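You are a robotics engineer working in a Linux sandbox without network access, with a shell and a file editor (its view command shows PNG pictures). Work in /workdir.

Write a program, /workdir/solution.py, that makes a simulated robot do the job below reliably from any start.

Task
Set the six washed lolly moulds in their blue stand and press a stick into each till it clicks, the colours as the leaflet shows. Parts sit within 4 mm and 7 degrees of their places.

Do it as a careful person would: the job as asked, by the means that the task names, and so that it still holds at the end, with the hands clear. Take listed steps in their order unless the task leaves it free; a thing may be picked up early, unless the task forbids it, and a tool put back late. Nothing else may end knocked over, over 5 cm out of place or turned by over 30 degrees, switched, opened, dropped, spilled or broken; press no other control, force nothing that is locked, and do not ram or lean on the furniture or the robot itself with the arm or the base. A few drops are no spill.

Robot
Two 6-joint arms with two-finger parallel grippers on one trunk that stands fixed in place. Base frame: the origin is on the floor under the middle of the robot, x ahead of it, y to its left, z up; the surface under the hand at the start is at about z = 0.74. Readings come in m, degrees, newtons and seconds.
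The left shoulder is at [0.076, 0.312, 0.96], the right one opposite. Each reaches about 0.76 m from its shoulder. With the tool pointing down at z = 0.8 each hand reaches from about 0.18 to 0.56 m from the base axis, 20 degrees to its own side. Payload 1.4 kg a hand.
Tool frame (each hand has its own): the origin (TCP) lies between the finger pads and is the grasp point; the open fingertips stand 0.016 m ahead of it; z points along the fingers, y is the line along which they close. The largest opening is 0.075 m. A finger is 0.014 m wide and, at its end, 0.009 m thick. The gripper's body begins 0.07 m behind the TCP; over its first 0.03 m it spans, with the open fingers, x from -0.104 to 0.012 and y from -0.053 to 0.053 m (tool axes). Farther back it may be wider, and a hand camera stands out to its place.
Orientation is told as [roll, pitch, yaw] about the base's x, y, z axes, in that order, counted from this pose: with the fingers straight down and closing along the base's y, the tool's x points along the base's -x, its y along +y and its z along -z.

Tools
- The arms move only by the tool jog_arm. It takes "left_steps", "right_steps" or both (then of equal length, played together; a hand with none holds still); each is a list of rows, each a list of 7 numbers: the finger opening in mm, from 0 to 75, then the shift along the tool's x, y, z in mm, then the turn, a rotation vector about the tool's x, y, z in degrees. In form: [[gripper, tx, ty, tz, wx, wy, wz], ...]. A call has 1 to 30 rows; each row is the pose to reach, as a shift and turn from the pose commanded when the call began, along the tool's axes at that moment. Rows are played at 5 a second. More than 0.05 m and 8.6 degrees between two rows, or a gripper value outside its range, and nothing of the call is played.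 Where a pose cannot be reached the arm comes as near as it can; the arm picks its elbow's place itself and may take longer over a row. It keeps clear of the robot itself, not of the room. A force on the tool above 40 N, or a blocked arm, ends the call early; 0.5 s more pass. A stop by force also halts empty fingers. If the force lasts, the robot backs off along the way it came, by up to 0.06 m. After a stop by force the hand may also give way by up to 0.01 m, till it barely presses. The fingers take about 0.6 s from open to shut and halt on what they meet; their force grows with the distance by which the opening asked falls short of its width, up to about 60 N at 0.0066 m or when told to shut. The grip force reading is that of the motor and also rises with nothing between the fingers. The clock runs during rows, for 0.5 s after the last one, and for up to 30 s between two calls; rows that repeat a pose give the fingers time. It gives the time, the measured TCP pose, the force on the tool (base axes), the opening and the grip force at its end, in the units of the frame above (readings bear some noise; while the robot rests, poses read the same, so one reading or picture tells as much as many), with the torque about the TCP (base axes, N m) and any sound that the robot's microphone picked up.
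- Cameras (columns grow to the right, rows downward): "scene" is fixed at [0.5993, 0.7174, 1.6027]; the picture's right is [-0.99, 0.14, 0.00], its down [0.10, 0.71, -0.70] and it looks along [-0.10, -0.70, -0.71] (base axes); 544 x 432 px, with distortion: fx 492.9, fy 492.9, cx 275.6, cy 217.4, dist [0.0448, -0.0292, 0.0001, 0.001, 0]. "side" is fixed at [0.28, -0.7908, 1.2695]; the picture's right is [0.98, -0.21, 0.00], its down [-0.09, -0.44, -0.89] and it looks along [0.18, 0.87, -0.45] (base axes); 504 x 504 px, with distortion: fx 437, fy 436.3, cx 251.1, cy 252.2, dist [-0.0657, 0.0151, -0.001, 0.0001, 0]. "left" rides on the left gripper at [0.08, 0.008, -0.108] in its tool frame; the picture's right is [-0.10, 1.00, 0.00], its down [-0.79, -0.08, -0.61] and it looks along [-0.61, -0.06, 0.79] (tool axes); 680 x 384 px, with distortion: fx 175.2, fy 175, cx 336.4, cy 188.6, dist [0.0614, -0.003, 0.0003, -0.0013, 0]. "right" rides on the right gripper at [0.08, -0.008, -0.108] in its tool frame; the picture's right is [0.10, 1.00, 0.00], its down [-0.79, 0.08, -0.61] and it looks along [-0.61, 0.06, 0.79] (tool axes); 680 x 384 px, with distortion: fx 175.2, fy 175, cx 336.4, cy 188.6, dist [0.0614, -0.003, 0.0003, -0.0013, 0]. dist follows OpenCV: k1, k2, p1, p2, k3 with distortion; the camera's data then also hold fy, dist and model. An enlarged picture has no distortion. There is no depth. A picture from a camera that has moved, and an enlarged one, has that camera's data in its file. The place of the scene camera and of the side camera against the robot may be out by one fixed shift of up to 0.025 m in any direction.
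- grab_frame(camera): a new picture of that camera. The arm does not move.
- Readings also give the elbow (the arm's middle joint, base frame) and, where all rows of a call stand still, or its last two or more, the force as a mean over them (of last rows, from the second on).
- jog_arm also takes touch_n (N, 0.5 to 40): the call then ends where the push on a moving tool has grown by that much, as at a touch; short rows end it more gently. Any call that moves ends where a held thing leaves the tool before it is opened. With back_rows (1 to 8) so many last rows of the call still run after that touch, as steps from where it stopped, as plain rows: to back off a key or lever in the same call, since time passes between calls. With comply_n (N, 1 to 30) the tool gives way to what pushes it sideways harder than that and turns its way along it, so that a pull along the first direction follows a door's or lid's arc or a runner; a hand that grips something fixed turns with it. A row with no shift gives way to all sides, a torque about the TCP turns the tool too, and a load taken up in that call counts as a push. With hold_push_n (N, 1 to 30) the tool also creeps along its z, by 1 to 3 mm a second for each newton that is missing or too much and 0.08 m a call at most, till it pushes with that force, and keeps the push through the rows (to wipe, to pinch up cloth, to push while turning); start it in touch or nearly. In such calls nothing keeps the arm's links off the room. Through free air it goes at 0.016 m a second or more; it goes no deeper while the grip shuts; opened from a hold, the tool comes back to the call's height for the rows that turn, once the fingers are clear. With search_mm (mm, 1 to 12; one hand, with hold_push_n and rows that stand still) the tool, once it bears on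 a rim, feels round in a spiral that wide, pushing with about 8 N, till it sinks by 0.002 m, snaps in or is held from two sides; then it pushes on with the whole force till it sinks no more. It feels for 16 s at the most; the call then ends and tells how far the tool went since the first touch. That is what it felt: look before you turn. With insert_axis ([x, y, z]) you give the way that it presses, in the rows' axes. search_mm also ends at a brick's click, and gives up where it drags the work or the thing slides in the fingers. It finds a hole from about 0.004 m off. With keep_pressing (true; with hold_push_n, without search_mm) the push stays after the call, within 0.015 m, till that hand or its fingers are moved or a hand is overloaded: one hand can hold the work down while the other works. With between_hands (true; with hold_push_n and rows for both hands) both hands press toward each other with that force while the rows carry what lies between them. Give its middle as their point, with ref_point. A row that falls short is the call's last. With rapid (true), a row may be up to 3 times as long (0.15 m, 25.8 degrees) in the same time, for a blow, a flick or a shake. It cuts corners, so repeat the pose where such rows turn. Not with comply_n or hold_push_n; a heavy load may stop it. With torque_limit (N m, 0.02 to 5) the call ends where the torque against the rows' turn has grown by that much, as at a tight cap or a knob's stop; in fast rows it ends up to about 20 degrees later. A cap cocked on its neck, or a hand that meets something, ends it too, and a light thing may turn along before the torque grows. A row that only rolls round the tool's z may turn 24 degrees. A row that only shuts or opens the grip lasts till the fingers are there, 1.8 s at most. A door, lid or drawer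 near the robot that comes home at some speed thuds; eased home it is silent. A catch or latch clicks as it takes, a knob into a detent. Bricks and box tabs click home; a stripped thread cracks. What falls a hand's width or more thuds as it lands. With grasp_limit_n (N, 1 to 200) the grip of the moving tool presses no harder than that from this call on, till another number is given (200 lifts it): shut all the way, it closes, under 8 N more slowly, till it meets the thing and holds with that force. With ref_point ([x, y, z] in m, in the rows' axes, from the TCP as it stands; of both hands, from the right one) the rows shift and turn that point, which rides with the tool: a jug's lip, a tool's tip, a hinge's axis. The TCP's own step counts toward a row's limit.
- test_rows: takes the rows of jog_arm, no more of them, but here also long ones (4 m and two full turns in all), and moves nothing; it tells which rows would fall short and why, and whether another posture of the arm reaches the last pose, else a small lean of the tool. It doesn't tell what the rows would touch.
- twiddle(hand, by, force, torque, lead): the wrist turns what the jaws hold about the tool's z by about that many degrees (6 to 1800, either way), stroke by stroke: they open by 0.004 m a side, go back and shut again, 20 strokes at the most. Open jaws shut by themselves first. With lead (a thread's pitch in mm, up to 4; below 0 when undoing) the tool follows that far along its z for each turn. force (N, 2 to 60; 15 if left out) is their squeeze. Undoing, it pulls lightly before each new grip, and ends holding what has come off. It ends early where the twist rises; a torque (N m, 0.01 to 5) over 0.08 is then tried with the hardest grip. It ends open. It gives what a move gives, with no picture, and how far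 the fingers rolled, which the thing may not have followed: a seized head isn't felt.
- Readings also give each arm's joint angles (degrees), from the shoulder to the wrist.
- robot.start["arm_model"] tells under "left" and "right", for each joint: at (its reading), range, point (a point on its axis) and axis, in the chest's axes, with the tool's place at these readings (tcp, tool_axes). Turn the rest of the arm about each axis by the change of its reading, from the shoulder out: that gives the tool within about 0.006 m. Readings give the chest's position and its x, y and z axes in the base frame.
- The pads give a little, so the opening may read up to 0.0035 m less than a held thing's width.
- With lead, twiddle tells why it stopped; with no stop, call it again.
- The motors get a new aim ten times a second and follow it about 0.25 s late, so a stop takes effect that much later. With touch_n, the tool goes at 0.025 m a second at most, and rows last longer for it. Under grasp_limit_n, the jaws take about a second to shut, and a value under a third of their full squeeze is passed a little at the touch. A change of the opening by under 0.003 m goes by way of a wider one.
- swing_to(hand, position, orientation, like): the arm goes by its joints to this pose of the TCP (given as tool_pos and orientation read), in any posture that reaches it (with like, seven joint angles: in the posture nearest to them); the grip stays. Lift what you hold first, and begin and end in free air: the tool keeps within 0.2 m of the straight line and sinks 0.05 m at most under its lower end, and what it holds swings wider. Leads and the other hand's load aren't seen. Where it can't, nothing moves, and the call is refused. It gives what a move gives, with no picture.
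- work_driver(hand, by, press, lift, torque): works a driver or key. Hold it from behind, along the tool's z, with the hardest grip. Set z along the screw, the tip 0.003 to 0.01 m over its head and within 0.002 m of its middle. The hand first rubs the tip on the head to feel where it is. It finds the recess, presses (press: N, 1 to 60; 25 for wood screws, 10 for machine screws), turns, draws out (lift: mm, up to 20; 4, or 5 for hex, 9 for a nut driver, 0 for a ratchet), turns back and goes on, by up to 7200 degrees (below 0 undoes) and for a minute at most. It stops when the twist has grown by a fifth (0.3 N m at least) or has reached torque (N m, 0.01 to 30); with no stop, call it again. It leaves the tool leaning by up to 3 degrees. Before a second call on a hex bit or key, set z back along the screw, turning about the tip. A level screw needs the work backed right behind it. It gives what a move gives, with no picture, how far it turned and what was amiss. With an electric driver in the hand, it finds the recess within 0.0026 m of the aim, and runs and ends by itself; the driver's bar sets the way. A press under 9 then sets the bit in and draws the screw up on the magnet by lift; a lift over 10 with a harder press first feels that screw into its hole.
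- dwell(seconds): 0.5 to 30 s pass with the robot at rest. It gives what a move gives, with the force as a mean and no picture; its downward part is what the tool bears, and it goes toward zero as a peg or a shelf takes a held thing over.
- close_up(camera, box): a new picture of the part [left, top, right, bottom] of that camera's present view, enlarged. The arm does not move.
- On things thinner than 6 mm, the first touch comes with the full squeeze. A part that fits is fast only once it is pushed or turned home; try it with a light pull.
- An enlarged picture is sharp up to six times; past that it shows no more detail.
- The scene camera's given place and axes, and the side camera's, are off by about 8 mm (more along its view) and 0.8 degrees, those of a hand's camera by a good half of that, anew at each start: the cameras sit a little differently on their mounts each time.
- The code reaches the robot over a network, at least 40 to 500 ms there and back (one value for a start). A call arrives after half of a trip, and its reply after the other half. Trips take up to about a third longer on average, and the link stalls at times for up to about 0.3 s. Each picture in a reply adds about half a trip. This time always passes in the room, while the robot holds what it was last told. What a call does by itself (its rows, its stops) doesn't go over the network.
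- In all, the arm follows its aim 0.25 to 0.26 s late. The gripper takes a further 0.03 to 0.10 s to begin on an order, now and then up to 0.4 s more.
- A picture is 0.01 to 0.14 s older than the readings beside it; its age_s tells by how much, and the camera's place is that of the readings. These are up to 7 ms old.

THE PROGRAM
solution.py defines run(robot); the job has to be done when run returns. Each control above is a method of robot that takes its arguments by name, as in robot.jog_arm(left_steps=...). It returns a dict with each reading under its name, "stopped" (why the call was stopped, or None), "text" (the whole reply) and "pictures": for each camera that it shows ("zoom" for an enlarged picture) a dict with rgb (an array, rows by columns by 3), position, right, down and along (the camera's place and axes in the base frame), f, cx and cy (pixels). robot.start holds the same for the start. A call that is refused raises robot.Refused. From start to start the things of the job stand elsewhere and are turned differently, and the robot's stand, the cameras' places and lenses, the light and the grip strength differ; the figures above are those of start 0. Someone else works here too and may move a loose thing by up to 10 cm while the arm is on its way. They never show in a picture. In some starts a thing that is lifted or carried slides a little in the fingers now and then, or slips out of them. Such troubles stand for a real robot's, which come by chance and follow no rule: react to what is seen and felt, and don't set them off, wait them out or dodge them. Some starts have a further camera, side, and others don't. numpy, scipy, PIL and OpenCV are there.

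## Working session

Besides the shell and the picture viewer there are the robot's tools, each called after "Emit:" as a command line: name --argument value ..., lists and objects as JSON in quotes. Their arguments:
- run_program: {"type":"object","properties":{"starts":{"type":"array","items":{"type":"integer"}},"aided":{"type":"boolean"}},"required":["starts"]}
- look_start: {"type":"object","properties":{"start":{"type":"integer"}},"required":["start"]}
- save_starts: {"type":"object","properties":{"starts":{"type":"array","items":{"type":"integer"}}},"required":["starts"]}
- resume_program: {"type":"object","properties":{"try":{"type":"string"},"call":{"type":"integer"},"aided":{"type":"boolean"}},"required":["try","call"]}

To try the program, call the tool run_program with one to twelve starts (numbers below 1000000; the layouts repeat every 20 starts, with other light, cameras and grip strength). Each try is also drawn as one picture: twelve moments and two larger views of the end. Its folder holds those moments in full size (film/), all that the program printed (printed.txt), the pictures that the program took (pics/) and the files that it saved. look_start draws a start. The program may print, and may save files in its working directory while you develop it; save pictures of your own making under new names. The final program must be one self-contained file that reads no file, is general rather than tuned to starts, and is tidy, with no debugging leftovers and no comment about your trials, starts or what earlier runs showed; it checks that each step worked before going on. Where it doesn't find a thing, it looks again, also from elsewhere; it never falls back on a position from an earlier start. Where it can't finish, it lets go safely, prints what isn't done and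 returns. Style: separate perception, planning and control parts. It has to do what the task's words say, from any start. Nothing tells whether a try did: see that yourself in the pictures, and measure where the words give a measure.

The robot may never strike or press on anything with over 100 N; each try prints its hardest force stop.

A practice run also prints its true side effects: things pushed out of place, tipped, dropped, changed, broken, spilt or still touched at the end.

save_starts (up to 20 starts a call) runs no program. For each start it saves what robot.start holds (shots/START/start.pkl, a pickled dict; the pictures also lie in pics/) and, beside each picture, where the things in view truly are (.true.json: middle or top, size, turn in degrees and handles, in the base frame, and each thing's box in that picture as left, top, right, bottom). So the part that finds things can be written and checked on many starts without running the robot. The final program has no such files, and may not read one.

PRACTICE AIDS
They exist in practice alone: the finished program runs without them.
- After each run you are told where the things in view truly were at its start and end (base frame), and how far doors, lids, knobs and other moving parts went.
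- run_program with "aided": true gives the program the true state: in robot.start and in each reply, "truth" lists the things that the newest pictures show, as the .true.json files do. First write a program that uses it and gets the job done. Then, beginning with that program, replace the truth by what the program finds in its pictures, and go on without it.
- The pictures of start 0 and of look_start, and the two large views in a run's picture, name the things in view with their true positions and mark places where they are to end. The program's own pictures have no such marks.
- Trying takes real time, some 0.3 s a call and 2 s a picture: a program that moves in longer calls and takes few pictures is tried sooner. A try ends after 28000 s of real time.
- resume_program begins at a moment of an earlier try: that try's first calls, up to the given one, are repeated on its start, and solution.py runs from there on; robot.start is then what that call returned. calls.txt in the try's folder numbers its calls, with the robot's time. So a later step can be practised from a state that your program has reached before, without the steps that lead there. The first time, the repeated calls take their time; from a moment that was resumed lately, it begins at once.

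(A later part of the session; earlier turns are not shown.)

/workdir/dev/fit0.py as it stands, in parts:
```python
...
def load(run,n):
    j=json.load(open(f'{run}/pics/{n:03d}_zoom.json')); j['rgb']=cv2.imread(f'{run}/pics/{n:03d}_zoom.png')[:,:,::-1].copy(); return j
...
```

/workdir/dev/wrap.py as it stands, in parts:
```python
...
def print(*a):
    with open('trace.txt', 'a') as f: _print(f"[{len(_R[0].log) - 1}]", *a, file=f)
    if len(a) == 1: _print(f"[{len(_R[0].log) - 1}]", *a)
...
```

Emit:
run_program --starts '[128,129,130,131,132,133,134,135,136,137,138,139]'

```text
start 128: the program ran to its end; ended at 677 s after 391 calls; force stops 0; side effects: none; picture: runs/018_start128/film.png
truly, at the start (base frame, m): lolly mould middle [0.583, 0.325, 0.771], turned -90.0 degrees; lolly mould middle [0.583, 0.25, 0.771], turned -90.0 degrees; lolly mould middle [0.583, 0.175, 0.771], turned -90.0 degrees; lolly mould middle [0.413, 0.325, 0.771], turned -90.0 degrees; lolly mould middle [0.413, 0.25, 0.771], turned -90.0 degrees; lolly mould middle [0.413, 0.175, 0.771], turned -90.0 degrees; lolly stick middle [0.405, -0.31, 0.802], turned -90.0 degrees; lolly stick middle [0.405, -0.21, 0.802], turned -90.0 degrees; lolly stick middle [0.485, -0.31, 0.802], turned -90.0 degrees; lolly stick middle [0.565, -0.21, 0.802], turned -90.0 degrees; lolly stick middle [0.565, -0.31, 0.802], turned -90.0 degrees; lolly stick middle [0.485, -0.21, 0.802], turned -90.0 degrees
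truly, at the end (base frame, m): lolly mould middle [0.449, 0.056, 0.803], turned 139.0 degrees; lolly mould middle [0.45, -0.079, 0.803], turned 152.0 degrees; lolly mould middle [0.521, -0.012, 0.803], turned 151.0 degrees; lolly mould middle [0.449, -0.012, 0.803], turned 14.0 degrees; lolly mould middle [0.519, 0.055, 0.803], turned -127.0 degrees; lolly mould middle [0.522, -0.079, 0.803], turned 134.0 degrees; lolly stick middle [0.519, 0.055, 0.838], turned -21.0 degrees; lolly stick middle [0.521, -0.012, 0.838], turned -98.0 degrees; lolly stick middle [0.522, -0.079, 0.838], turned -38.0 degrees; lolly stick middle [0.449, 0.056, 0.838], turned -45.0 degrees; lolly stick middle [0.449, -0.012, 0.838], turned 146.0 degrees; lolly stick middle [0.45, -0.079, 0.838], turned -68.0 degrees
All six moulds stand with their sticks clicked in.

start 129: the program ran to its end; ended at 793 s after 358 calls; force stops 0; side effects: none; picture: runs/018_start129/film.png
truly, at the start (base frame, m): lolly mould middle [0.583, 0.325, 0.771], turned -90.0 degrees; lolly mould middle [0.583, 0.25, 0.771], turned -90.0 degrees; lolly mould middle [0.583, 0.175, 0.771], turned -90.0 degrees; lolly mould middle [0.413, 0.325, 0.771], turned -90.0 degrees; lolly mould middle [0.413, 0.25, 0.771], turned -90.0 degrees; lolly mould middle [0.413, 0.175, 0.771], turned -90.0 degrees; lolly stick middle [0.405, -0.31, 0.802], turned -90.0 degrees; lolly stick middle [0.405, -0.21, 0.802], turned -90.0 degrees; lolly stick middle [0.485, -0.31, 0.802], turned -90.0 degrees; lolly stick middle [0.565, -0.21, 0.802], turned -90.0 degrees; lolly stick middle [0.565, -0.31, 0.802], turned -90.0 degrees; lolly stick middle [0.485, -0.21, 0.802], turned -90.0 degrees
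truly, at the end (base frame, m): lolly mould middle [0.449, 0.057, 0.803], turned 143.0 degrees; lolly mould middle [0.449, -0.077, 0.803], turned -146.0 degrees; lolly mould middle [0.52, -0.011, 0.803], turned 143.0 degrees; lolly mould middle [0.45, -0.009, 0.803], turned 122.0 degrees; lolly mould middle [0.522, 0.056, 0.803], turned 134.0 degrees; lolly mould middle [0.521, -0.079, 0.803], turned 137.0 degrees; lolly stick middle [0.522, 0.056, 0.838], turned -30.0 degrees; lolly stick middle [0.52, -0.011, 0.838], turned -61.0 degrees; lolly stick middle [0.521, -0.079, 0.838], turned -82.0 degrees; lolly stick middle [0.449, 0.057, 0.838], turned -56.0 degrees; lolly stick middle [0.45, -0.009, 0.838], turned -72.0 degrees; lolly stick middle [0.449, -0.077, 0.838], turned -42.0 degrees
All six moulds stand with their sticks clicked in.

start 130: the program ran to its end; ended at 647 s after 380 calls; force stops 0; side effects: none; picture: runs/018_start130/film.png
truly, at the start (base frame, m): lolly mould middle [0.583, 0.325, 0.771], turned -90.0 degrees; lolly mould middle [0.583, 0.25, 0.771], turned -90.0 degrees; lolly mould middle [0.583, 0.175, 0.771], turned -90.0 degrees; lolly mould middle [0.413, 0.325, 0.771], turned -90.0 degrees; lolly mould middle [0.413, 0.25, 0.771], turned -90.0 degrees; lolly mould middle [0.413, 0.175, 0.771], turned -90.0 degrees; lolly stick middle [0.405, -0.31, 0.802], turned -90.0 degrees; lolly stick middle [0.405, -0.21, 0.802], turned -90.0 degrees; lolly stick middle [0.485, -0.31, 0.802], turned -90.0 degrees; lolly stick middle [0.565, -0.21, 0.802], turned -90.0 degrees; lolly stick middle [0.565, -0.31, 0.802], turned -90.0 degrees; lolly stick middle [0.485, -0.21, 0.802], turned -90.0 degrees
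truly, at the end (base frame, m): lolly mould middle [0.449, 0.056, 0.803], turned 133.0 degrees; lolly mould middle [0.449, -0.077, 0.803], turned 131.0 degrees; lolly mould middle [0.522, -0.009, 0.803], turned 145.0 degrees; lolly mould middle [0.449, -0.011, 0.803], turned 123.0 degrees; lolly mould middle [0.523, 0.057, 0.803], turned 133.0 degrees; lolly mould middle [0.519, -0.078, 0.803], turned 131.0 degrees; lolly stick middle [0.523, 0.057, 0.838], turned -67.0 degrees; lolly stick middle [0.522, -0.009, 0.838], turned -57.0 degrees; lolly stick middle [0.519, -0.078, 0.838], turned -77.0 degrees; lolly stick middle [0.449, 0.056, 0.838], turned -63.0 degrees; lolly stick middle [0.449, -0.011, 0.838], turned -69.0 degrees; lolly stick middle [0.449, -0.077, 0.838], turned -36.0 degrees
All six moulds stand with their sticks clicked in.

start 131: the program ran to its end; ended at 742 s after 376 calls; force stops 0; side effects: none; picture: runs/018_start131/film.png
truly, at the start (base frame, m): lolly mould middle [0.583, 0.325, 0.771], turned -90.0 degrees; lolly mould middle [0.583, 0.25, 0.771], turned -90.0 degrees; lolly mould middle [0.583, 0.175, 0.771], turned -90.0 degrees; lolly mould middle [0.413, 0.325, 0.771], turned -90.0 degrees; lolly mould middle [0.413, 0.25, 0.771], turned -90.0 degrees; lolly mould middle [0.413, 0.175, 0.771], turned -90.0 degrees; lolly stick middle [0.405, -0.31, 0.802], turned -90.0 degrees; lolly stick middle [0.405, -0.21, 0.802], turned -90.0 degrees; lolly stick middle [0.485, -0.31, 0.802], turned -90.0 degrees; lolly stick middle [0.565, -0.21, 0.802], turned -90.0 degrees; lolly stick middle [0.565, -0.31, 0.802], turned -90.0 degrees; lolly stick middle [0.485, -0.21, 0.802], turned -90.0 degrees
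truly, at the end (base frame, m): lolly mould middle [0.448, 0.056, 0.803], turned 141.0 degrees; lolly mould middle [0.447, -0.076, 0.803], turned 132.0 degrees; lolly mould middle [0.52, -0.009, 0.803], turned 120.0 degrees; lolly mould middle [0.449, -0.011, 0.803], turned 122.0 degrees; lolly mould middle [0.52, 0.055, 0.803], turned 134.0 degrees; lolly mould middle [0.523, -0.075, 0.803], turned 136.0 degrees; lolly stick middle [0.52, 0.055, 0.838], turned -61.0 degrees; lolly stick middle [0.52, -0.009, 0.838], turned -68.0 degrees; lolly stick middle [0.523, -0.075, 0.838], turned -82.0 degrees; lolly stick middle [0.448, 0.056, 0.838], turned -72.0 degrees; lolly stick middle [0.449, -0.011, 0.838], turned -67.0 degrees; lolly stick middle [0.447, -0.076, 0.838], turned -53.0 degrees
All six moulds stand with their sticks clicked in.

start 132: the program ran to its end; ended at 820 s after 394 calls; force stops 0; side effects: none; picture: runs/018_start132/film.png
truly, at the start (base frame, m): lolly mould middle [0.583, 0.325, 0.771], turned -90.0 degrees; lolly mould middle [0.583, 0.25, 0.771], turned -90.0 degrees; lolly mould middle [0.583, 0.175, 0.771], turned -90.0 degrees; lolly mould middle [0.413, 0.325, 0.771], turned -90.0 degrees; lolly mould middle [0.413, 0.25, 0.771], turned -90.0 degrees; lolly mould middle [0.413, 0.175, 0.771], turned -90.0 degrees; lolly stick middle [0.405, -0.31, 0.802], turned -90.0 degrees; lolly stick middle [0.405, -0.21, 0.802], turned -90.0 degrees; lolly stick middle [0.485, -0.31, 0.802], turned -90.0 degrees; lolly stick middle [0.565, -0.21, 0.802], turned -90.0 degrees; lolly stick middle [0.565, -0.31, 0.802], turned -90.0 degrees; lolly stick middle [0.485, -0.21, 0.802], turned -90.0 degrees
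truly, at the end (base frame, m): lolly mould middle [0.448, 0.058, 0.803], turned 146.0 degrees; lolly mould middle [0.448, -0.076, 0.803], turned 111.0 degrees; lolly mould middle [0.522, -0.009, 0.803], turned 142.0 degrees; lolly mould middle [0.448, -0.009, 0.803], turned 123.0 degrees; lolly mould middle [0.522, 0.058, 0.803], turned 137.0 degrees; lolly mould middle [0.519, -0.077, 0.803], turned 134.0 degrees; lolly stick middle [0.522, 0.058, 0.838], turned -71.0 degrees; lolly stick middle [0.522, -0.009, 0.838], turned -105.0 degrees; lolly stick middle [0.519, -0.077, 0.838], turned -105.0 degrees; lolly stick middle [0.448, 0.058, 0.838], turned -66.0 degrees; lolly stick middle [0.448, -0.009, 0.838], turned -67.0 degrees; lolly stick middle [0.448, -0.076, 0.838], turned -46.0 degrees
back middle mould: a pose is out of the right arm's reach
All six moulds stand with their sticks clicked in.

start 133: the program ran to its end; ended at 660 s after 358 calls; force stops 0; side effects: none; picture: runs/018_start133/film.png
truly, at the start (base frame, m): lolly mould middle [0.583, 0.325, 0.771], turned -90.0 degrees; lolly mould middle [0.583, 0.25, 0.771], turned -90.0 degrees; lolly mould middle [0.583, 0.175, 0.771], turned -90.0 degrees; lolly mould middle [0.413, 0.325, 0.771], turned -90.0 degrees; lolly mould middle [0.413, 0.25, 0.771], turned -90.0 degrees; lolly mould middle [0.413, 0.175, 0.771], turned -90.0 degrees; lolly stick middle [0.405, -0.31, 0.802], turned -90.0 degrees; lolly stick middle [0.405, -0.21, 0.802], turned -90.0 degrees; lolly stick middle [0.485, -0.31, 0.802], turned -90.0 degrees; lolly stick middle [0.565, -0.21, 0.802], turned -90.0 degrees; lolly stick middle [0.565, -0.31, 0.802], turned -90.0 degrees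; lolly stick middle [0.485, -0.21, 0.802], turned -90.0 degrees; mould stand middle [0.485, -0.01, 0.783], turned -90.0 degrees; wooden draining board middle [0.505, -0.01, 0.771], turned -90.0 degrees
truly, at the end (base frame, m): lolly mould middle [0.448, 0.056, 0.803], turned 162.0 degrees; lolly mould middle [0.448, -0.078, 0.803], turned 124.0 degrees; lolly mould middle [0.521, -0.009, 0.803], turned 153.0 degrees; lolly mould middle [0.45, -0.011, 0.803], turned 126.0 degrees; lolly mould middle [0.52, 0.055, 0.803], turned 139.0 degrees; lolly mould middle [0.522, -0.079, 0.803], turned 136.0 degrees; lolly stick middle [0.52, 0.055, 0.838], turned -38.0 degrees; lolly stick middle [0.521, -0.009, 0.838], turned -48.0 degrees; lolly stick middle [0.522, -0.079, 0.838], turned -47.0 degrees; lolly stick middle [0.448, 0.056, 0.838], turned -64.0 degrees; lolly stick middle [0.45, -0.011, 0.838], turned -65.0 degrees; lolly stick middle [0.448, -0.078, 0.838], turned -67.0 degrees
All six moulds stand with their sticks clicked in.

start 134: the program ran to its end; ended at 642 s after 376 calls; force stops 0; side effects: none; picture: runs/018_start134/film.png
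truly, at the start (base frame, m): lolly mould middle [0.583, 0.325, 0.771], turned -90.0 degrees; lolly mould middle [0.583, 0.25, 0.771], turned -90.0 degrees; lolly mould middle [0.583, 0.175, 0.771], turned -90.0 degrees; lolly mould middle [0.413, 0.325, 0.771], turned -90.0 degrees; lolly mould middle [0.413, 0.25, 0.771], turned -90.0 degrees; lolly mould middle [0.413, 0.175, 0.771], turned -90.0 degrees; lolly stick middle [0.405, -0.31, 0.802], turned -90.0 degrees; lolly stick middle [0.405, -0.21, 0.802], turned -90.0 degrees; lolly stick middle [0.485, -0.31, 0.802], turned -90.0 degrees; lolly stick middle [0.565, -0.21, 0.802], turned -90.0 degrees; lolly stick middle [0.565, -0.31, 0.802], turned -90.0 degrees; lolly stick middle [0.485, -0.21, 0.802], turned -90.0 degrees
truly, at the end (base frame, m): lolly mould middle [0.449, 0.058, 0.803], turned 145.0 degrees; lolly mould middle [0.448, -0.076, 0.803], turned -175.0 degrees; lolly mould middle [0.52, -0.011, 0.803], turned -144.0 degrees; lolly mould middle [0.449, -0.009, 0.803], turned 133.0 degrees; lolly mould middle [0.52, 0.055, 0.803], turned 136.0 degrees; lolly mould middle [0.519, -0.079, 0.803], turned -134.0 degrees; lolly stick middle [0.52, 0.055, 0.838], turned -62.0 degrees; lolly stick middle [0.52, -0.011, 0.838], turned -104.0 degrees; lolly stick middle [0.519, -0.079, 0.838], turned -65.0 degrees; lolly stick middle [0.449, 0.058, 0.838], turned -56.0 degrees; lolly stick middle [0.449, -0.009, 0.838], turned -58.0 degrees; lolly stick middle [0.448, -0.076, 0.838], turned -74.0 degrees
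back middle mould: the white mould is not where it was expected
All six moulds stand with their sticks clicked in.

start 135: the program ran to its end; ended at 725 s after 384 calls; force stops 0; side effects: none; picture: runs/018_start135/film.png
truly, at the start (base frame, m): lolly mould middle [0.583, 0.325, 0.771], turned -90.0 degrees; lolly mould middle [0.583, 0.25, 0.771], turned -90.0 degrees; lolly mould middle [0.583, 0.175, 0.771], turned -90.0 degrees; lolly mould middle [0.413, 0.325, 0.771], turned -90.0 degrees; lolly mould middle [0.413, 0.25, 0.771], turned -90.0 degrees; lolly mould middle [0.413, 0.175, 0.771], turned -90.0 degrees; lolly stick middle [0.405, -0.31, 0.802], turned -90.0 degrees; lolly stick middle [0.405, -0.21, 0.802], turned -90.0 degrees; lolly stick middle [0.485, -0.31, 0.802], turned -90.0 degrees; lolly stick middle [0.565, -0.21, 0.802], turned -90.0 degrees; lolly stick middle [0.565, -0.31, 0.802], turned -90.0 degrees; lolly stick middle [0.485, -0.21, 0.802], turned -90.0 degrees; mould stand middle [0.485, -0.01, 0.783], turned -90.0 degrees; wooden draining board middle [0.505, -0.01, 0.771], turned -90.0 degrees
truly, at the end (base frame, m): lolly mould middle [0.448, 0.056, 0.803], turned 137.0 degrees; lolly mould middle [0.449, -0.077, 0.803], turned 125.0 degrees; lolly mould middle [0.521, -0.011, 0.803], turned 131.0 degrees; lolly mould middle [0.45, -0.01, 0.803], turned 123.0 degrees; lolly mould middle [0.52, 0.056, 0.803], turned -139.0 degrees; lolly mould middle [0.523, -0.078, 0.803], turned 133.0 degrees; lolly stick middle [0.52, 0.056, 0.838], turned -65.0 degrees; lolly stick middle [0.521, -0.011, 0.838], turned -100.0 degrees; lolly stick middle [0.523, -0.078, 0.838], turned -100.0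 degrees; lolly stick middle [0.448, 0.056, 0.838], turned -56.0 degrees; lolly stick middle [0.45, -0.01, 0.838], turned -78.0 degrees; lolly stick middle [0.449, -0.077, 0.838], turned -45.0 degrees
All six moulds stand with their sticks clicked in.

start 136: the program ran to its end; ended at 649 s after 382 calls; force stops 1, the hardest at 40 N; side effects: none; picture: runs/018_start136/film.png
truly, at the start (base frame, m): lolly mould middle [0.583, 0.325, 0.771], turned -90.0 degrees; lolly mould middle [0.583, 0.25, 0.771], turned -90.0 degrees; lolly mould middle [0.583, 0.175, 0.771], turned -90.0 degrees; lolly mould middle [0.413, 0.325, 0.771], turned -90.0 degrees; lolly mould middle [0.413, 0.25, 0.771], turned -90.0 degrees; lolly mould middle [0.413, 0.175, 0.771], turned -90.0 degrees; lolly stick middle [0.405, -0.31, 0.802], turned -90.0 degrees; lolly stick middle [0.405, -0.21, 0.802], turned -90.0 degrees; lolly stick middle [0.485, -0.31, 0.802], turned -90.0 degrees; lolly stick middle [0.565, -0.21, 0.802], turned -90.0 degrees; lolly stick middle [0.565, -0.31, 0.802], turned -90.0 degrees; lolly stick middle [0.485, -0.21, 0.802], turned -90.0 degrees
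truly, at the end (base frame, m): lolly mould middle [0.448, 0.058, 0.803], turned 153.0 degrees; lolly mould middle [0.45, -0.076, 0.803], turned 140.0 degrees; lolly mould middle [0.521, -0.008, 0.803], turned -135.0 degrees; lolly mould middle [0.451, -0.009, 0.803], turned 156.0 degrees; lolly mould middle [0.523, 0.057, 0.803], turned 142.0 degrees; lolly mould middle [0.523, -0.077, 0.803], turned 134.0 degrees; lolly stick middle [0.523, 0.057, 0.838], turned -29.0 degrees; lolly stick middle [0.521, -0.008, 0.838], turned -100.0 degrees; lolly stick middle [0.523, -0.077, 0.838], turned -44.0 degrees; lolly stick middle [0.448, 0.058, 0.838], turned -79.0 degrees; lolly stick middle [0.451, -0.009, 0.838], turned -66.0 degrees; lolly stick middle [0.45, -0.076, 0.838], turned -45.0 degrees
All six moulds stand with their sticks clicked in.

start 137: the program ran to its end; ended at 622 s after 364 calls; force stops 0; side effects: none; picture: runs/018_start137/film.png
truly, at the start (base frame, m): lolly mould middle [0.583, 0.325, 0.771], turned -90.0 degrees; lolly mould middle [0.583, 0.25, 0.771], turned -90.0 degrees; lolly mould middle [0.583, 0.175, 0.771], turned -90.0 degrees; lolly mould middle [0.413, 0.325, 0.771], turned -90.0 degrees; lolly mould middle [0.413, 0.25, 0.771], turned -90.0 degrees; lolly mould middle [0.413, 0.175, 0.771], turned -90.0 degrees; lolly stick middle [0.405, -0.31, 0.802], turned -90.0 degrees; lolly stick middle [0.405, -0.21, 0.802], turned -90.0 degrees; lolly stick middle [0.485, -0.31, 0.802], turned -90.0 degrees; lolly stick middle [0.565, -0.21, 0.802], turned -90.0 degrees; lolly stick middle [0.565, -0.31, 0.802], turned -90.0 degrees; lolly stick middle [0.485, -0.21, 0.802], turned -90.0 degrees
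truly, at the end (base frame, m): lolly mould middle [0.449, 0.058, 0.803], turned 148.0 degrees; lolly mould middle [0.449, -0.077, 0.803], turned 123.0 degrees; lolly mould middle [0.523, -0.01, 0.803], turned 139.0 degrees; lolly mould middle [0.451, -0.011, 0.803], turned 142.0 degrees; lolly mould middle [0.522, 0.055, 0.803], turned -135.0 degrees; lolly mould middle [0.521, -0.078, 0.803], turned -145.0 degrees; lolly stick middle [0.522, 0.055, 0.838], turned -29.0 degrees; lolly stick middle [0.523, -0.01, 0.838], turned -59.0 degrees; lolly stick middle [0.521, -0.078, 0.838], turned -76.0 degrees; lolly stick middle [0.449, 0.058, 0.838], turned -58.0 degrees; lolly stick middle [0.451, -0.011, 0.838], turned -69.0 degrees; lolly stick middle [0.449, -0.077, 0.838], turned -45.0 degrees
All six moulds stand with their sticks clicked in.

start 138: the program ran to its end; ended at 757 s after 401 calls; force stops 1, the hardest at 40 N; side effects: none; picture: runs/018_start138/film.png
truly, at the start (base frame, m): lolly mould middle [0.583, 0.325, 0.771], turned -90.0 degrees; lolly mould middle [0.583, 0.25, 0.771], turned -90.0 degrees; lolly mould middle [0.583, 0.175, 0.771], turned -90.0 degrees; lolly mould middle [0.413, 0.325, 0.771], turned -90.0 degrees; lolly mould middle [0.413, 0.25, 0.771], turned -90.0 degrees; lolly mould middle [0.413, 0.175, 0.771], turned -90.0 degrees; lolly stick middle [0.405, -0.31, 0.802], turned -90.0 degrees; lolly stick middle [0.405, -0.21, 0.802], turned -90.0 degrees; lolly stick middle [0.485, -0.31, 0.802], turned -90.0 degrees; lolly stick middle [0.565, -0.21, 0.802], turned -90.0 degrees; lolly stick middle [0.565, -0.31, 0.802], turned -90.0 degrees; lolly stick middle [0.485, -0.21, 0.802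], turned -90.0 degrees
truly, at the end (base frame, m): lolly mould middle [0.451, 0.056, 0.803], turned 174.0 degrees; lolly mould middle [0.452, -0.078, 0.803], turned 145.0 degrees; lolly mould middle [0.523, -0.009, 0.803], turned 134.0 degrees; lolly mould middle [0.45, -0.008, 0.803], turned 132.0 degrees; lolly mould middle [0.524, 0.056, 0.803], turned 135.0 degrees; lolly mould middle [0.522, -0.077, 0.803], turned 134.0 degrees; lolly stick middle [0.524, 0.056, 0.838], turned -53.0 degrees; lolly stick middle [0.523, -0.009, 0.838], turned -45.0 degrees; lolly stick middle [0.522, -0.077, 0.838], turned -42.0 degrees; lolly stick middle [0.451, 0.056, 0.838], turned -70.0 degrees; lolly stick middle [0.45, -0.008, 0.838], turned -78.0 degrees; lolly stick middle [0.452, -0.078, 0.838], turned -62.0 degrees
front middle mould: the white mould slipped out of the left hand
All six moulds stand with their sticks clicked in.

start 139: the program ran to its end; ended at 667 s after 391 calls; force stops 0; side effects: none; picture: runs/018_start139/film.png
truly, at the start (base frame, m): lolly mould middle [0.583, 0.325, 0.771], turned -90.0 degrees; lolly mould middle [0.583, 0.25, 0.771], turned -90.0 degrees; lolly mould middle [0.583, 0.175, 0.771], turned -90.0 degrees; lolly mould middle [0.413, 0.325, 0.771], turned -90.0 degrees; lolly mould middle [0.413, 0.25, 0.771], turned -90.0 degrees; lolly mould middle [0.413, 0.175, 0.771], turned -90.0 degrees; lolly stick middle [0.405, -0.31, 0.802], turned -90.0 degrees; lolly stick middle [0.405, -0.21, 0.802], turned -90.0 degrees; lolly stick middle [0.485, -0.31, 0.802], turned -90.0 degrees; lolly stick middle [0.565, -0.21, 0.802], turned -90.0 degrees; lolly stick middle [0.565, -0.31, 0.802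], turned -90.0 degrees; lolly stick middle [0.485, -0.21, 0.802], turned -90.0 degrees; mould stand middle [0.485, -0.01, 0.783], turned -90.0 degrees; wooden draining board middle [0.505, -0.01, 0.771], turned -90.0 degrees
truly, at the end (base frame, m): lolly mould middle [0.448, 0.056, 0.803], turned -134.0 degrees; lolly mould middle [0.448, -0.079, 0.803], turned 171.0 degrees; lolly mould middle [0.522, -0.011, 0.803], turned 137.0 degrees; lolly mould middle [0.45, -0.01, 0.803], turned 122.0 degrees; lolly mould middle [0.52, 0.056, 0.803], turned 133.0 degrees; lolly mould middle [0.52, -0.079, 0.803], turned 133.0 degrees; lolly stick middle [0.52, 0.056, 0.838], turned -82.0 degrees; lolly stick middle [0.522, -0.011, 0.838], turned -101.0 degrees; lolly stick middle [0.52, -0.079, 0.838], turned -81.0 degrees; lolly stick middle [0.448, 0.056, 0.838], turned -63.0 degrees; lolly stick middle [0.45, -0.01, 0.838], turned -71.0 degrees; lolly stick middle [0.448, -0.079, 0.838], turned -68.0 degrees
front right mould: the white mould is not where it was expected
front right mould: the fingers did not close on the white mould
All six moulds stand with their sticks clicked in.
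```

View /workdir/runs/018_start138/film.png

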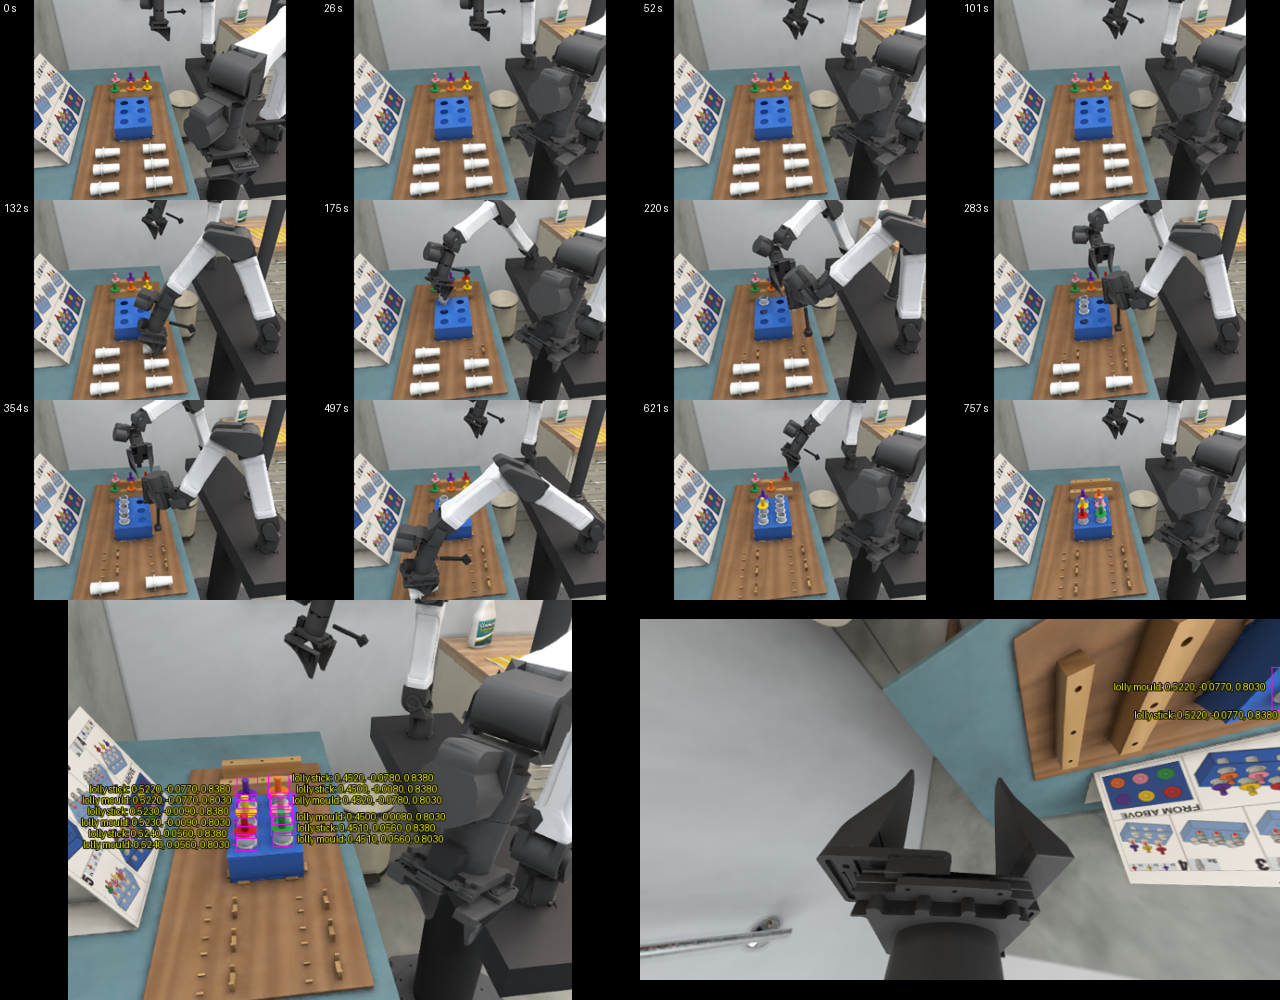

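```bash
cd /workdir; ls runs/018_start138 runs/017_start118 | head -40; ls runs/018_start138/film; cat runs/018_start138/printed.txt; head -5 runs/018_start138/calls.txt | cut -c1-300; grep -n -i "stop" runs/018_start13[68]/calls.txt | cut -c1-200 | head -30; cat dev/wrap.py
```

```text
runs/017_start118:
calls.txt
film.png
fits.pkl
log.pkl
printed.txt
solution.py
trace.txt

runs/018_start138:
calls.txt
film
film.png
pics
printed.txt
solution.py
00_0s.png
01_26s.png
02_52s.png
03_101s.png
04_132s.png
05_175s.png
06_220s.png
07_283s.png
08_354s.png
09_497s.png
10_621s.png
11_757s.png
front middle mould: the white mould slipped out of the left hand
All six moulds stand with their sticks clicked in.
1 3.5 s jog_arm
2 3.7 s close_up
3 5.3 s jog_arm
4 5.6 s close_up
5 7.1 s jog_arm

# ---- dev only: log calls
import pickle as _pk, traceback as _tb, time as _tm
_run = run
class _Log:
    def __init__(s, robot):
        s._r = robot; s.start = robot.start; s.Refused = robot.Refused; s.log = [('start', {}, s._pack(robot.start))]
    def _pack(s, r):
        r = dict(r)
        if 'pictures' in r:
            r['pictures'] = {c: dict(p, rgb=cv2.imencode('.png', p['rgb'])[1]) for c, p in r['pictures'].items()}
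        return r
    def __getattr__(s, name):
        def call(**k):
            try: r = getattr(s._r, name)(**k)
            except s.Refused as e:
                s.log.append((name, k, {'refused': str(e)})); raise
            s.log.append((name, k, s._pack(r))); return r
        return call
_fits, _views, _R = [], {}, []
def _name(shape):
    for n, s in (('stand', STAND), ('mould', MOULD.shape), ('stick', STICK.shape), ('mouldtop', TOPS[MOULD]), ('sticktop', TOPS[STICK])):
        if shape is s: return n
    if isinstance(shape, StandOutline): return ('standoutline', shape.open_holes, shape.walls)
    if isinstance(shape, FingerOutline): return ('fingers', shape.width)
    if isinstance(shape, Lathe): return ('lathe', shape.profile / MM)
    return ('hull', shape.corners)
_locate, _init, _find = locate, View.__init__, find_parts
def locate(view, shape, colour, guess, sigma, screens=(), span=9 * MM):
    k = dict(span=span); f = _locate(view, shape, colour, guess, sigma, screens, **k)
    _fits.append(dict(i=view._i, shape=_name(shape), colour=colour, guess=guess.copy(), sigma=sigma, k=k, screens=[(_name(b.shape), b.pose.copy()) for b in screens], pose=f.pose.copy(), support=f.support, seen=f.seen))
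    return f
_ls = locate_stand
def locate_stand(view, guess, doubt, open_holes=HOLES, screens=(), span=9 * MM):
    f = _ls(view, guess, doubt, open_holes, screens, span); _fits[-1].update(shape=('standoutline', open_holes, False), pose=f.pose.copy(), support=f.support, seen=f.seen)
    return f
def find_parts(view, kind, colour, floors, screens, *a):
    parts = _find(view, kind, colour, floors, screens, *a); sc = [(_name(b.shape), b.pose.copy()) for b in screens]
    _views[view._i].setdefault('find', []).append((kind.name, colour, floors, sc))
    for p in parts: _fits.append(dict(i=view._i, shape=_name(p.seen_shape), colour=colour, guess=None, screens=sc, pose=p.pose.copy(), support=9, seen=9))
    return parts
def _vinit(s, picture, camera, gains, own_hand=()):
    _init(s, picture, camera, gains, own_hand); s._i = len(_R[0].log) - 1
    _views[s._i] = dict(camera=camera.copy(), gains=gains, own_hand=own_hand)
View.__init__ = _vinit
_print = print
def print(*a):
    with open('trace.txt', 'a') as f: _print(f"[{len(_R[0].log) - 1}]", *a, file=f)
    if len(a) == 1: _print(f"[{len(_R[0].log) - 1}]", *a)
def run(robot):
    np.set_printoptions(precision=3, suppress=True, linewidth=200)
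    r = _Log(robot); _R.append(r)
    try: _run(r)
    except Exception: print(_tb.format_exc())
    finally: _pk.dump(r.log, open('log.pkl', 'wb')); _pk.dump((_views, _fits), open('fits.pkl', 'wb'))
```

```bash
cd /workdir && cat dev/py; ls runs/*/log.pkl | wc -l; ls shots 2>/dev/null | head -3; cat > dev/ends.py <<'E'
import pickle,sys,glob,numpy as np
np.set_printoptions(precision=1,suppress=True,linewidth=200)
first=True
for d in sys.argv[1:]:
    try: log=pickle.load(open(d+'/log.pkl','rb'))
    except Exception as e: continue
    tr=[(i,r['truth']) for i,(n,k,r) in enumerate(log) if r.get('truth')]
    if first:
        print(tr[0][1]); print(tr[-1][1]); first=False
    break
E
python3 dev/ends.py runs/017_start118; cat start0/pics/000_scene.json | head -50; ls start0/pics
```

```text
#!/bin/bash
cd /workdir
export OMP_NUM_THREADS=1 OPENBLAS_NUM_THREADS=1 MALLOC_TRIM_THRESHOLD_=1000000000 MALLOC_MMAP_THRESHOLD_=1000000000 PYTHONPATH=/workdir/dev:$PYTHONPATH
rm -f view/a.png; exec python3 "$@"
53
0
1
10
[{'name': 'lolly mould', 'centre': [0.583, 0.325, 0.771], 'size': [0.043, 0.043, 0.085], 'yaw': -90.0, 'tilt': 90, 'foot_top_z': [0.75, 0.793]}, {'name': 'lolly mould', 'centre': [0.583, 0.25, 0.771], 'size': [0.043, 0.043, 0.085], 'yaw': -90.0, 'tilt': 90, 'foot_top_z': [0.75, 0.793]}, {'name': 'lolly mould', 'centre': [0.583, 0.175, 0.771], 'size': [0.043, 0.043, 0.085], 'yaw': -90.0, 'tilt': 90, 'foot_top_z': [0.75, 0.793]}, {'name': 'lolly mould', 'centre': [0.413, 0.325, 0.771], 'size': [0.043, 0.043, 0.085], 'yaw': -90.0, 'tilt': 90, 'foot_top_z': [0.75, 0.793]}, {'name': 'lolly mould', 'centre': [0.413, 0.25, 0.771], 'size': [0.043, 0.043, 0.085], 'yaw': -90.0, 'tilt': 90, 'foot_top_z': [0.75, 0.793]}, {'name': 'lolly mould', 'centre': [0.413, 0.175, 0.771],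 'size': [0.043, 0.043, 0.085], 'yaw': -90.0, 'tilt': 90, 'foot_top_z': [0.75, 0.793]}, {'name': 'lolly stick', 'centre': [0.405, -0.31, 0.802], 'size': [0.045, 0.045, 0.096], 'yaw': -90.0, 'tilt': 0, 'foot_top_z': [0.754, 0.85]}, {'name': 'lolly stick', 'centre': [0.405, -0.21, 0.802], 'size': [0.045, 0.045, 0.096], 'yaw': -90.0, 'tilt': 0, 'foot_top_z': [0.754, 0.85]}, {'name': 'lolly stick', 'centre': [0.485, -0.31, 0.802], 'size': [0.045, 0.045, 0.096], 'yaw': -90.0, 'tilt': 0, 'foot_top_z': [0.754, 0.85]}, {'name': 'lolly stick', 'centre': [0.565, -0.21, 0.802], 'size': [0.045, 0.045, 0.096], 'yaw': -90.0, 'tilt': 0, 'foot_top_z': [0.754, 0.85]}, {'name': 'lolly stick', 'centre': [0.565, -0.31, 0.802], 'size': [0.045, 0.045, 0.096], 'yaw': -90.0, 'tilt': 0, 'foot_top_z': [0.754, 0.85]}, {'name': 'lolly stick', 'centre': [0.485, -0.21, 0.802], 'size': [0.045, 0.045, 0.096], 'yaw': -90.0, 'tilt': 0, 'foot_top_z': [0.754, 0.85]}]
[{'name': 'lolly mould', 'centre': [0.451, 0.056, 0.803], 'size': [0.043, 0.043, 0.085], 'yaw': 132.0, 'tilt': 0, 'foot_top_z': [0.76, 0.845]}, {'name': 'lolly mould', 'centre': [0.45, -0.075, 0.803], 'size': [0.043, 0.043, 0.085], 'yaw': 129.0, 'tilt': 0, 'foot_top_z': [0.76, 0.845]}, {'name': 'lolly mould', 'centre': [0.522, -0.009, 0.803], 'size': [0.043, 0.043, 0.085], 'yaw': 145.0, 'tilt': 0, 'foot_top_z': [0.76, 0.845]}, {'name': 'lolly mould', 'centre': [0.449, -0.01, 0.803], 'size': [0.043, 0.043, 0.085], 'yaw': 139.0, 'tilt': 0, 'foot_top_z': [0.76, 0.845]}, {'name': 'lolly mould', 'centre': [0.52, 0.056, 0.803], 'size': [0.043, 0.043, 0.085], 'yaw': 136.0, 'tilt': 0, 'foot_top_z': [0.76, 0.845]}, {'name': 'lolly mould', 'centre': [0.522, -0.078, 0.803], 'size': [0.043, 0.043, 0.085], 'yaw': 142.0, 'tilt': 0, 'foot_top_z': [0.76, 0.845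]}, {'name': 'lolly stick', 'centre': [0.52, 0.056, 0.838], 'size': [0.045, 0.045, 0.096], 'yaw': -63.0, 'tilt': 0, 'foot_top_z': [0.79, 0.886]}, {'name': 'lolly stick', 'centre': [0.522, -0.009, 0.838], 'size': [0.045, 0.045, 0.096], 'yaw': -52.0, 'tilt': 0, 'foot_top_z': [0.79, 0.886]}, {'name': 'lolly stick', 'centre': [0.522, -0.078, 0.838], 'size': [0.045, 0.045, 0.096], 'yaw': -81.0, 'tilt': 0, 'foot_top_z': [0.79, 0.886]}, {'name': 'lolly stick', 'centre': [0.451, 0.056, 0.838], 'size': [0.045, 0.045, 0.096], 'yaw': -68.0, 'tilt': 0, 'foot_top_z': [0.79, 0.886]}, {'name': 'lolly stick', 'centre': [0.449, -0.01, 0.838], 'size': [0.045, 0.045, 0.096], 'yaw': -89.0, 'tilt': 0, 'foot_top_z': [0.79, 0.886]}, {'name': 'lolly stick', 'centre': [0.45, -0.075, 0.838], 'size': [0.045, 0.045, 0.096], 'yaw': -66.0, 'tilt': 0, 'foot_top_z': [0.79, 0.886]}]
{"position": [0.5993, 0.7174, 1.6027], "right": [-0.9906, 0.1367, 0.0], "down": [0.0973, 0.7055, -0.702], "along": [-0.0959, -0.6954, -0.7122], "f": 492.9, "cx": 275.6, "cy": 217.4, "fy": 492.9, "dist": [0.0448, -0.0292, 0.0001, 0.001, 0], "model": "radial", "age_s": 0.057}000_left.json
000_left.png
000_right.json
000_right.png
000_scene.json
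000_scene.png
000_side.json
000_side.png
```

```bash
cd /workdir && cat > dev/ends.py <<'E'
import pickle,sys,glob,numpy as np
np.set_printoptions(precision=1,suppress=True,linewidth=200)
H=np.array([(0.485+a,-0.01+b) for a in(0.036,-0.036) for b in (0.068,0,-0.068)])
allo=[]
for d in sys.argv[1:]:
    try: log=pickle.load(open(d+'/log.pkl','rb'))
    except Exception as e: continue
    tr=[(i,r['truth']) for i,(n,k,r) in enumerate(log) if r.get('truth')]
    if not tr: continue
    last={}; firsts={}; stand=[]
    for i,t in tr:
        for o in t:
            if 'stand' in o['name']: stand.append((i,o['centre'],o['yaw']))
            if o['name']=='lolly mould' and abs(o['centre'][2]-0.803)<0.0015 and o['tilt']<3:
                dd=np.array(o['centre'][:2])-H; h=np.argmin(np.linalg.norm(dd,axis=1))
                if np.linalg.norm(dd[h])<0.01:
                    last[h]=dd[h]*1000
                    if log[i][0]=='close_up': firsts.setdefault(h,dd[h]*1000)
    if len(last)<6: continue
    o=np.array([last[h] for h in range(6)]); allo.append(o)
    print(d[5:], ' '.join(f'({a:+.0f},{b:+.0f})' for a,b in o), 'max %.1f'%np.linalg.norm(o,axis=1).max(), 'mean',o.mean(0), '| first',' '.join(f'({firsts[h][0]:+.0f},{firsts[h][1]:+.0f})' for h in range(6) if h in firsts), '| stand', stand[-1] if stand else None)
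A=np.array(allo); print(A.mean(0)); print(A.std(0)); r=np.linalg.norm(A,axis=2).ravel(); print(np.unique(r.round(1),return_counts=True))
E
python3 dev/ends.py runs/0*
```

```text
008_start0 (+1,+0) (+1,+1) (-1,+2) (-1,+0) (+2,-1) (-1,+1) max 2.2 mean [0.2 0.5] | first (-2,-1) (-1,+0) (-2,+1) (-1,-2) (+0,+1) (+0,+1) | stand (361, [0.486, -0.009, 0.783], -90.0)
008_start1 (-1,+0) (-1,+0) (-2,+0) (-1,+0) (+1,-1) (-1,+0) max 2.0 mean [-0.8 -0.2] | first (-2,+0) (-2,+0) (-2,+1) (-1,+0) (+0,-1) (-2,+0) | stand (384, [0.485, -0.01, 0.783], -90.0)
008_start2 (+0,-2) (+1,+1) (+2,+0) (+1,-1) (+1,+1) (+2,+3) max 3.6 mean [1.2 0.3] | first (-1,-3) (+1,+1) (+1,+2) (+0,+0) (+0,+0) (+1,+1) | stand (395, [0.485, -0.01, 0.783], -90.0)
008_start3 (+0,-3) (-1,-2) (+0,+1) (+0,-1) (-2,+0) (+0,+1) max 3.0 mean [-0.5 -0.7] | first (-1,-1) (-2,-2) (+0,+0) (-2,-2) (-2,-1) (-2,-1) | stand (379, [0.484, -0.01, 0.783], -90.0)
008_start5 (+0,-3) (-1,+1) (-2,+2) (-2,+0) (+0,+0) (+0,+1) max 3.0 mean [-0.8  0.2] | first (-2,-2) (-1,+1) (-1,+0) (+0,+0) (+0,+0) (-1,+0) | stand (368, [0.485, -0.01, 0.783], -90.0)
008_start6 (-1,-1) (-1,+1) (-1,+2) (+1,-1) (+0,+1) (+0,+2) max 2.2 mean [-0.3  0.7] | first (-1,-1) (-1,+0) (-1,+2) (+0,+0) (-1,+1) (-1,+1) | stand (374, [0.485, -0.01, 0.783], -90.0)
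009_start10 (-1,+0) (-1,-1) (-1,+0) (-1,-2) (+0,-1) (+0,+0) max 2.2 mean [-0.7 -0.7] | first (-1,-1) (-1,+0) (-2,+1) (-1,+0) (+0,+1) (+0,+0) | stand (355, [0.485, -0.01, 0.783], -90.0)
009_start11 (-1,-2) (-1,-1) (-2,+3) (+0,+0) (+1,-1) (+1,+1) max 3.6 mean [-0.3  0. ] | first (-1,-1) (-1,-1) (-1,+0) (+0,-2) (-1,+0) (+0,+0) | stand (393, [0.485, -0.01, 0.783], -90.0)
009_start12 (+1,+0) (+0,+2) (+1,+2) (-1,+0) (+1,+1) (+0,+1) max 2.2 mean [0.3 1. ] | first (-1,-1) (-2,+0) (-1,+0) (-1,-1) (+0,+1) (-1,+0) | stand (371, [0.485, -0.01, 0.783], -90.0)
009_start13 (+1,-2) (+0,-1) (+1,+0) (+0,-2) (+1,+0) (-2,+0) max 2.2 mean [ 0.2 -0.8] | first (+0,-1) (+0,-1) (+1,+1) (-1,-1) (+0,+1) (-2,+1) | stand (354, [0.485, -0.01, 0.783], -90.0)
009_start14 (+1,+0) (+1,+1) (+2,+1) (+1,-3) (+2,+0) (+2,+2) max 3.2 mean [1.5 0.2] | first (-1,+0) (-1,+1) (-1,+1) (+0,+0) (+0,+1) (+0,+1) | stand (351, [0.486, -0.011, 0.783], -90.0)
009_start15 (-1,+0) (-1,+0) (-1,+1) (-1,-1) (-1,+1) (-2,+0) max 2.0 mean [-1.2  0.2] | first (-1,+0) (-1,+0) (-1,+0) (-1,+0) (-1,+0) (-2,-1) | stand (367, [0.485, -0.01, 0.783], -90.0)
009_start16 (-2,-1) (-1,+0) (-1,-1) (-1,-1) (-1,+0) (+0,+1) max 2.2 mean [-1.  -0.3] | first (-1,+0) (-1,+0) (-1,+2) (+0,+0) (-1,+1) (-1,+1) | stand (345, [0.485, -0.01, 0.783], -90.0)
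009_start17 (-1,-1) (+2,+0) (-1,+0) (+2,-2) (+2,+0) (+0,+3) max 3.0 mean [0.7 0. ] | first (-1,+0) (+0,+1) (-1,+1) (+1,-2) (+0,+1) (+0,+2) | stand (348, [0.485, -0.01, 0.783], -90.0)
009_start18 (+0,+0) (+1,+0) (-2,+2) (-1,+0) (-1,+0) (-1,+0) max 2.8 mean [-0.7  0.3] | first (-2,-1) (-1,+0) (-2,+1) (-1,+0) (-1,+0) (-1,+0) | stand (356, [0.485, -0.01, 0.783], -90.0)
009_start7 (-1,+1) (-1,+2) (-1,+0) (+1,-2) (+0,+0) (+0,+1) max 2.2 mean [-0.3  0.3] | first (-2,-1) (+0,+1) (-1,+0) (+0,-1) (+1,+1) (+1,+1) | stand (358, [0.485, -0.01, 0.783], -90.0)
009_start8 (-2,-2) (+0,+0) (+0,-1) (-2,-1) (-2,+0) (-1,+2) max 2.8 mean [-1.2 -0.3] | first (-1,-2) (-1,+1) (-1,+1) (-2,+0) (-2,-1) (-1,+0) | stand (368, [0.485, -0.01, 0.783], -90.0)
009_start9 (-2,+1) (+0,-1) (+1,+3) (+1,-2) (+0,-1) (+0,-1) max 3.2 mean [ 0.  -0.2] | first (-1,+0) (-1,-1) (-1,+0) (+1,-1) (-1,-1) (-1,+0) | stand (366, [0.485, -0.01, 0.783], -90.0)
010_start0 (-1,+0) (+0,+1) (-1,+0) (-1,+0) (-2,+1) (+0,+2) max 2.2 mean [-0.8  0.7] | first (-1,-1) (-1,+0) (-2,+0) (+0,-1) (+0,+1) (+0,+2) | stand (349, [0.485, -0.01, 0.783], -90.0)
010_start14 (+1,-1) (+2,-1) (-1,+0) (+0,-1) (+1,+0) (-1,+0) max 2.2 mean [ 0.3 -0.5] | first (+0,+0) (+0,-1) (-1,+0) (+1,+0) (+1,+1) (+0,+2) | stand (364, [0.485, -0.01, 0.783], -90.0)
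010_start2 (+1,-2) (+2,+1) (-1,+1) (+0,+0) (+1,+0) (+0,-1) max 2.2 mean [ 0.5 -0.2] | first (-1,-2) (+0,+1) (-1,+0) (-1,-1) (+1,+1) (-1,-1) | stand (403, [0.485, -0.01, 0.783], -90.0)
011_start3 (+1,-1) (+0,+0) (+1,-1) (-2,+0) (-2,+1) (-1,+0) max 2.2 mean [-0.5 -0.2] | first (-1,-1) (-1,-1) (+0,+0) (-1,-1) (-1,+0) (-1,+0) | stand (409, [0.485, -0.01, 0.783], -90.0)
011_start4 (-1,-2) (+1,-1) (+0,+0) (+2,-2) (+1,+0) (+2,+3) max 3.6 mean [ 0.8 -0.3] | first (+1,+0) (+0,+1) (+1,+3) (+1,+0) (+0,+1) (+1,+1) | stand (420, [0.486, -0.01, 0.783], -90.0)
014_start12 (-1,+0) (+1,+0) (+1,+0) (+0,-2) (+1,+0) (+1,+1) max 2.0 mean [ 0.5 -0.2] | first (-1,-1) (+0,+1) (-1,+1) (-1,-1) (+0,+1) (+1,+0) | stand (416, [0.485, -0.01, 0.783], -90.0)
014_start19 (-1,-2) (+2,-2) (-1,+0) (-1,+0) (-1,-1) (+0,+0) max 2.8 mean [-0.3 -0.8] | first (-1,-1) (-1,+1) (+0,+0) (-1,-2) (-1,+0) (+0,+1) | stand (466, [0.485, -0.01, 0.783], -90.0)
014_start7 (-1,-2) (+1,+0) (+0,+0) (-1,-2) (+0,-1) (+0,+1) max 2.2 mean [-0.2 -0.7] | first (-1,-2) (-1,+0) (+1,+1) (+0,+0) (-1,+1) (+0,+1) | stand (452, [0.485, -0.01, 0.783], -90.0)
016_start103 (-2,-2) (-1,+1) (-1,+0) (-2,-1) (-1,-1) (-1,+0) max 2.8 mean [-1.3 -0.5] | first (-2,-1) (-1,+0) (-1,+0) (-1,+0) (-1,+0) (-1,+0) | stand (382, [0.485, -0.01, 0.783], -90.0)
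016_start108 (-1,-2) (+1,+1) (+0,+1) (+0,-2) (+0,+1) (+0,+2) max 2.2 mean [0.  0.2] | first (+0,-1) (-1,+1) (+1,+1) (-1,-1) (-1,+1) (+0,+2) | stand (420, [0.485, -0.01, 0.783], -90.0)
016_start110 (+1,-2) (+0,+0) (-1,-1) (+1,-1) (-1,+1) (+1,+0) max 2.2 mean [ 0.2 -0.5] | first (-1,-3) (-1,-1) (-1,+0) (+1,+0) (-1,+0) (+0,+1) | stand (366, [0.485, -0.01, 0.783], -90.0)
017_start105 (-2,-1) (+1,+2) (-1,+0) (-1,+0) (-1,+1) (-2,+3) max 3.6 mean [-1.   0.8] | first (+0,+1) (+0,+1) (-1,+1) (-1,+0) (-1,+1) (-1,+2) | stand (390, [0.485, -0.01, 0.783], -90.0)
017_start108 (+0,-1) (+2,+1) (-2,-1) (+0,+0) (+0,+0) (-1,+0) max 2.2 mean [-0.2 -0.2] | first (+0,+0) (+0,+0) (-2,+1) (+0,+0) (-1,+0) (-1,+0) | stand (398, [0.485, -0.01, 0.783], -90.0)
017_start112 (-1,-3) (+0,+0) (-2,+0) (-1,-2) (-1,+1) (+0,+1) max 3.2 mean [-0.8 -0.5] | first (-2,-2) (-2,-1) (+0,+1) (+0,+0) (+0,+1) (+0,+0) | stand (361, [0.484, -0.01, 0.783], -90.0)
017_start113 (-1,+1) (+0,+1) (+1,+0) (+0,+0) (+1,+1) (+2,+1) max 2.2 mean [0.5 0.7] | first (-2,+0) (+0,+1) (+2,+0) (+1,+0) (+0,+1) (+1,+0) | stand (376, [0.485, -0.01, 0.783], -90.0)
017_start114 (+1,-1) (-1,+0) (+1,+3) (-1,+0) (-1,+1) (-1,+0) max 3.2 mean [-0.3  0.5] | first (-1,-1) (-1,+0) (-1,+1) (-1,+0) (+1,+1) (-1,+0) | stand (376, [0.485, -0.01, 0.783], -90.0)
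017_start115 (-1,+1) (+1,+2) (+0,+2) (+0,+1) (+1,+2) (+2,+1) max 2.2 mean [0.5 1.5] | first (-2,+0) (+0,+1) (+0,+1) (-1,+0) (-1,+1) (-1,+0) | stand (364, [0.485, -0.009, 0.783], -90.0)
017_start116 (-2,-2) (-1,+1) (-2,+0) (-1,+0) (-2,-1) (-1,+1) max 2.8 mean [-1.5 -0.2] | first (-2,+0) (-1,+0) (-2,+0) (-2,+0) (-1,+1) (-2,+1) | stand (373, [0.485, -0.01, 0.783], -90.0)
017_start117 (+1,-2) (+1,-1) (+0,+0) (-1,-3) (+0,-1) (+2,+2) max 3.2 mean [ 0.5 -0.8] | first (-1,-2) (+1,+1) (-1,+1) (-1,-3) (-1,-1) (+2,+2) | stand (367, [0.485, -0.01, 0.783], -90.0)
017_start118 (-1,-2) (+1,+1) (+1,+0) (+2,-2) (+0,+0) (+1,+3) max 3.2 mean [0.7 0. ] | first (-1,+0) (-1,+1) (+1,+1) (+1,+0) (+0,+1) (+0,+1) | stand (364, [0.485, -0.01, 0.783], -90.0)
017_start119 (+1,-1) (+1,+1) (+2,+2) (-1,+0) (+0,+0) (-1,+2) max 2.8 mean [0.3 0.7] | first (+1,+0) (+0,+1) (+0,+2) (+0,+0) (-1,+1) (+0,+1) | stand (394, [0.485, -0.01, 0.783], -90.0)
[[-0.5 -1.1]
 [ 0.3  0.3]
 [-0.4  0.6]
 [-0.3 -0.9]
 [-0.1  0.1]
 [-0.   1. ]]
[[1.1 1.1]
 [1.  1. ]
 [1.2 1.1]
 [1.1 1. ]
 [1.2 0.8]
 [1.1 1.1]]
(array([0. , 1. , 1.4, 2. , 2.2, 2.8, 3. , 3.2, 3.6]), array([19, 78, 49, 22, 41, 12,  3,  6,  4]))
```

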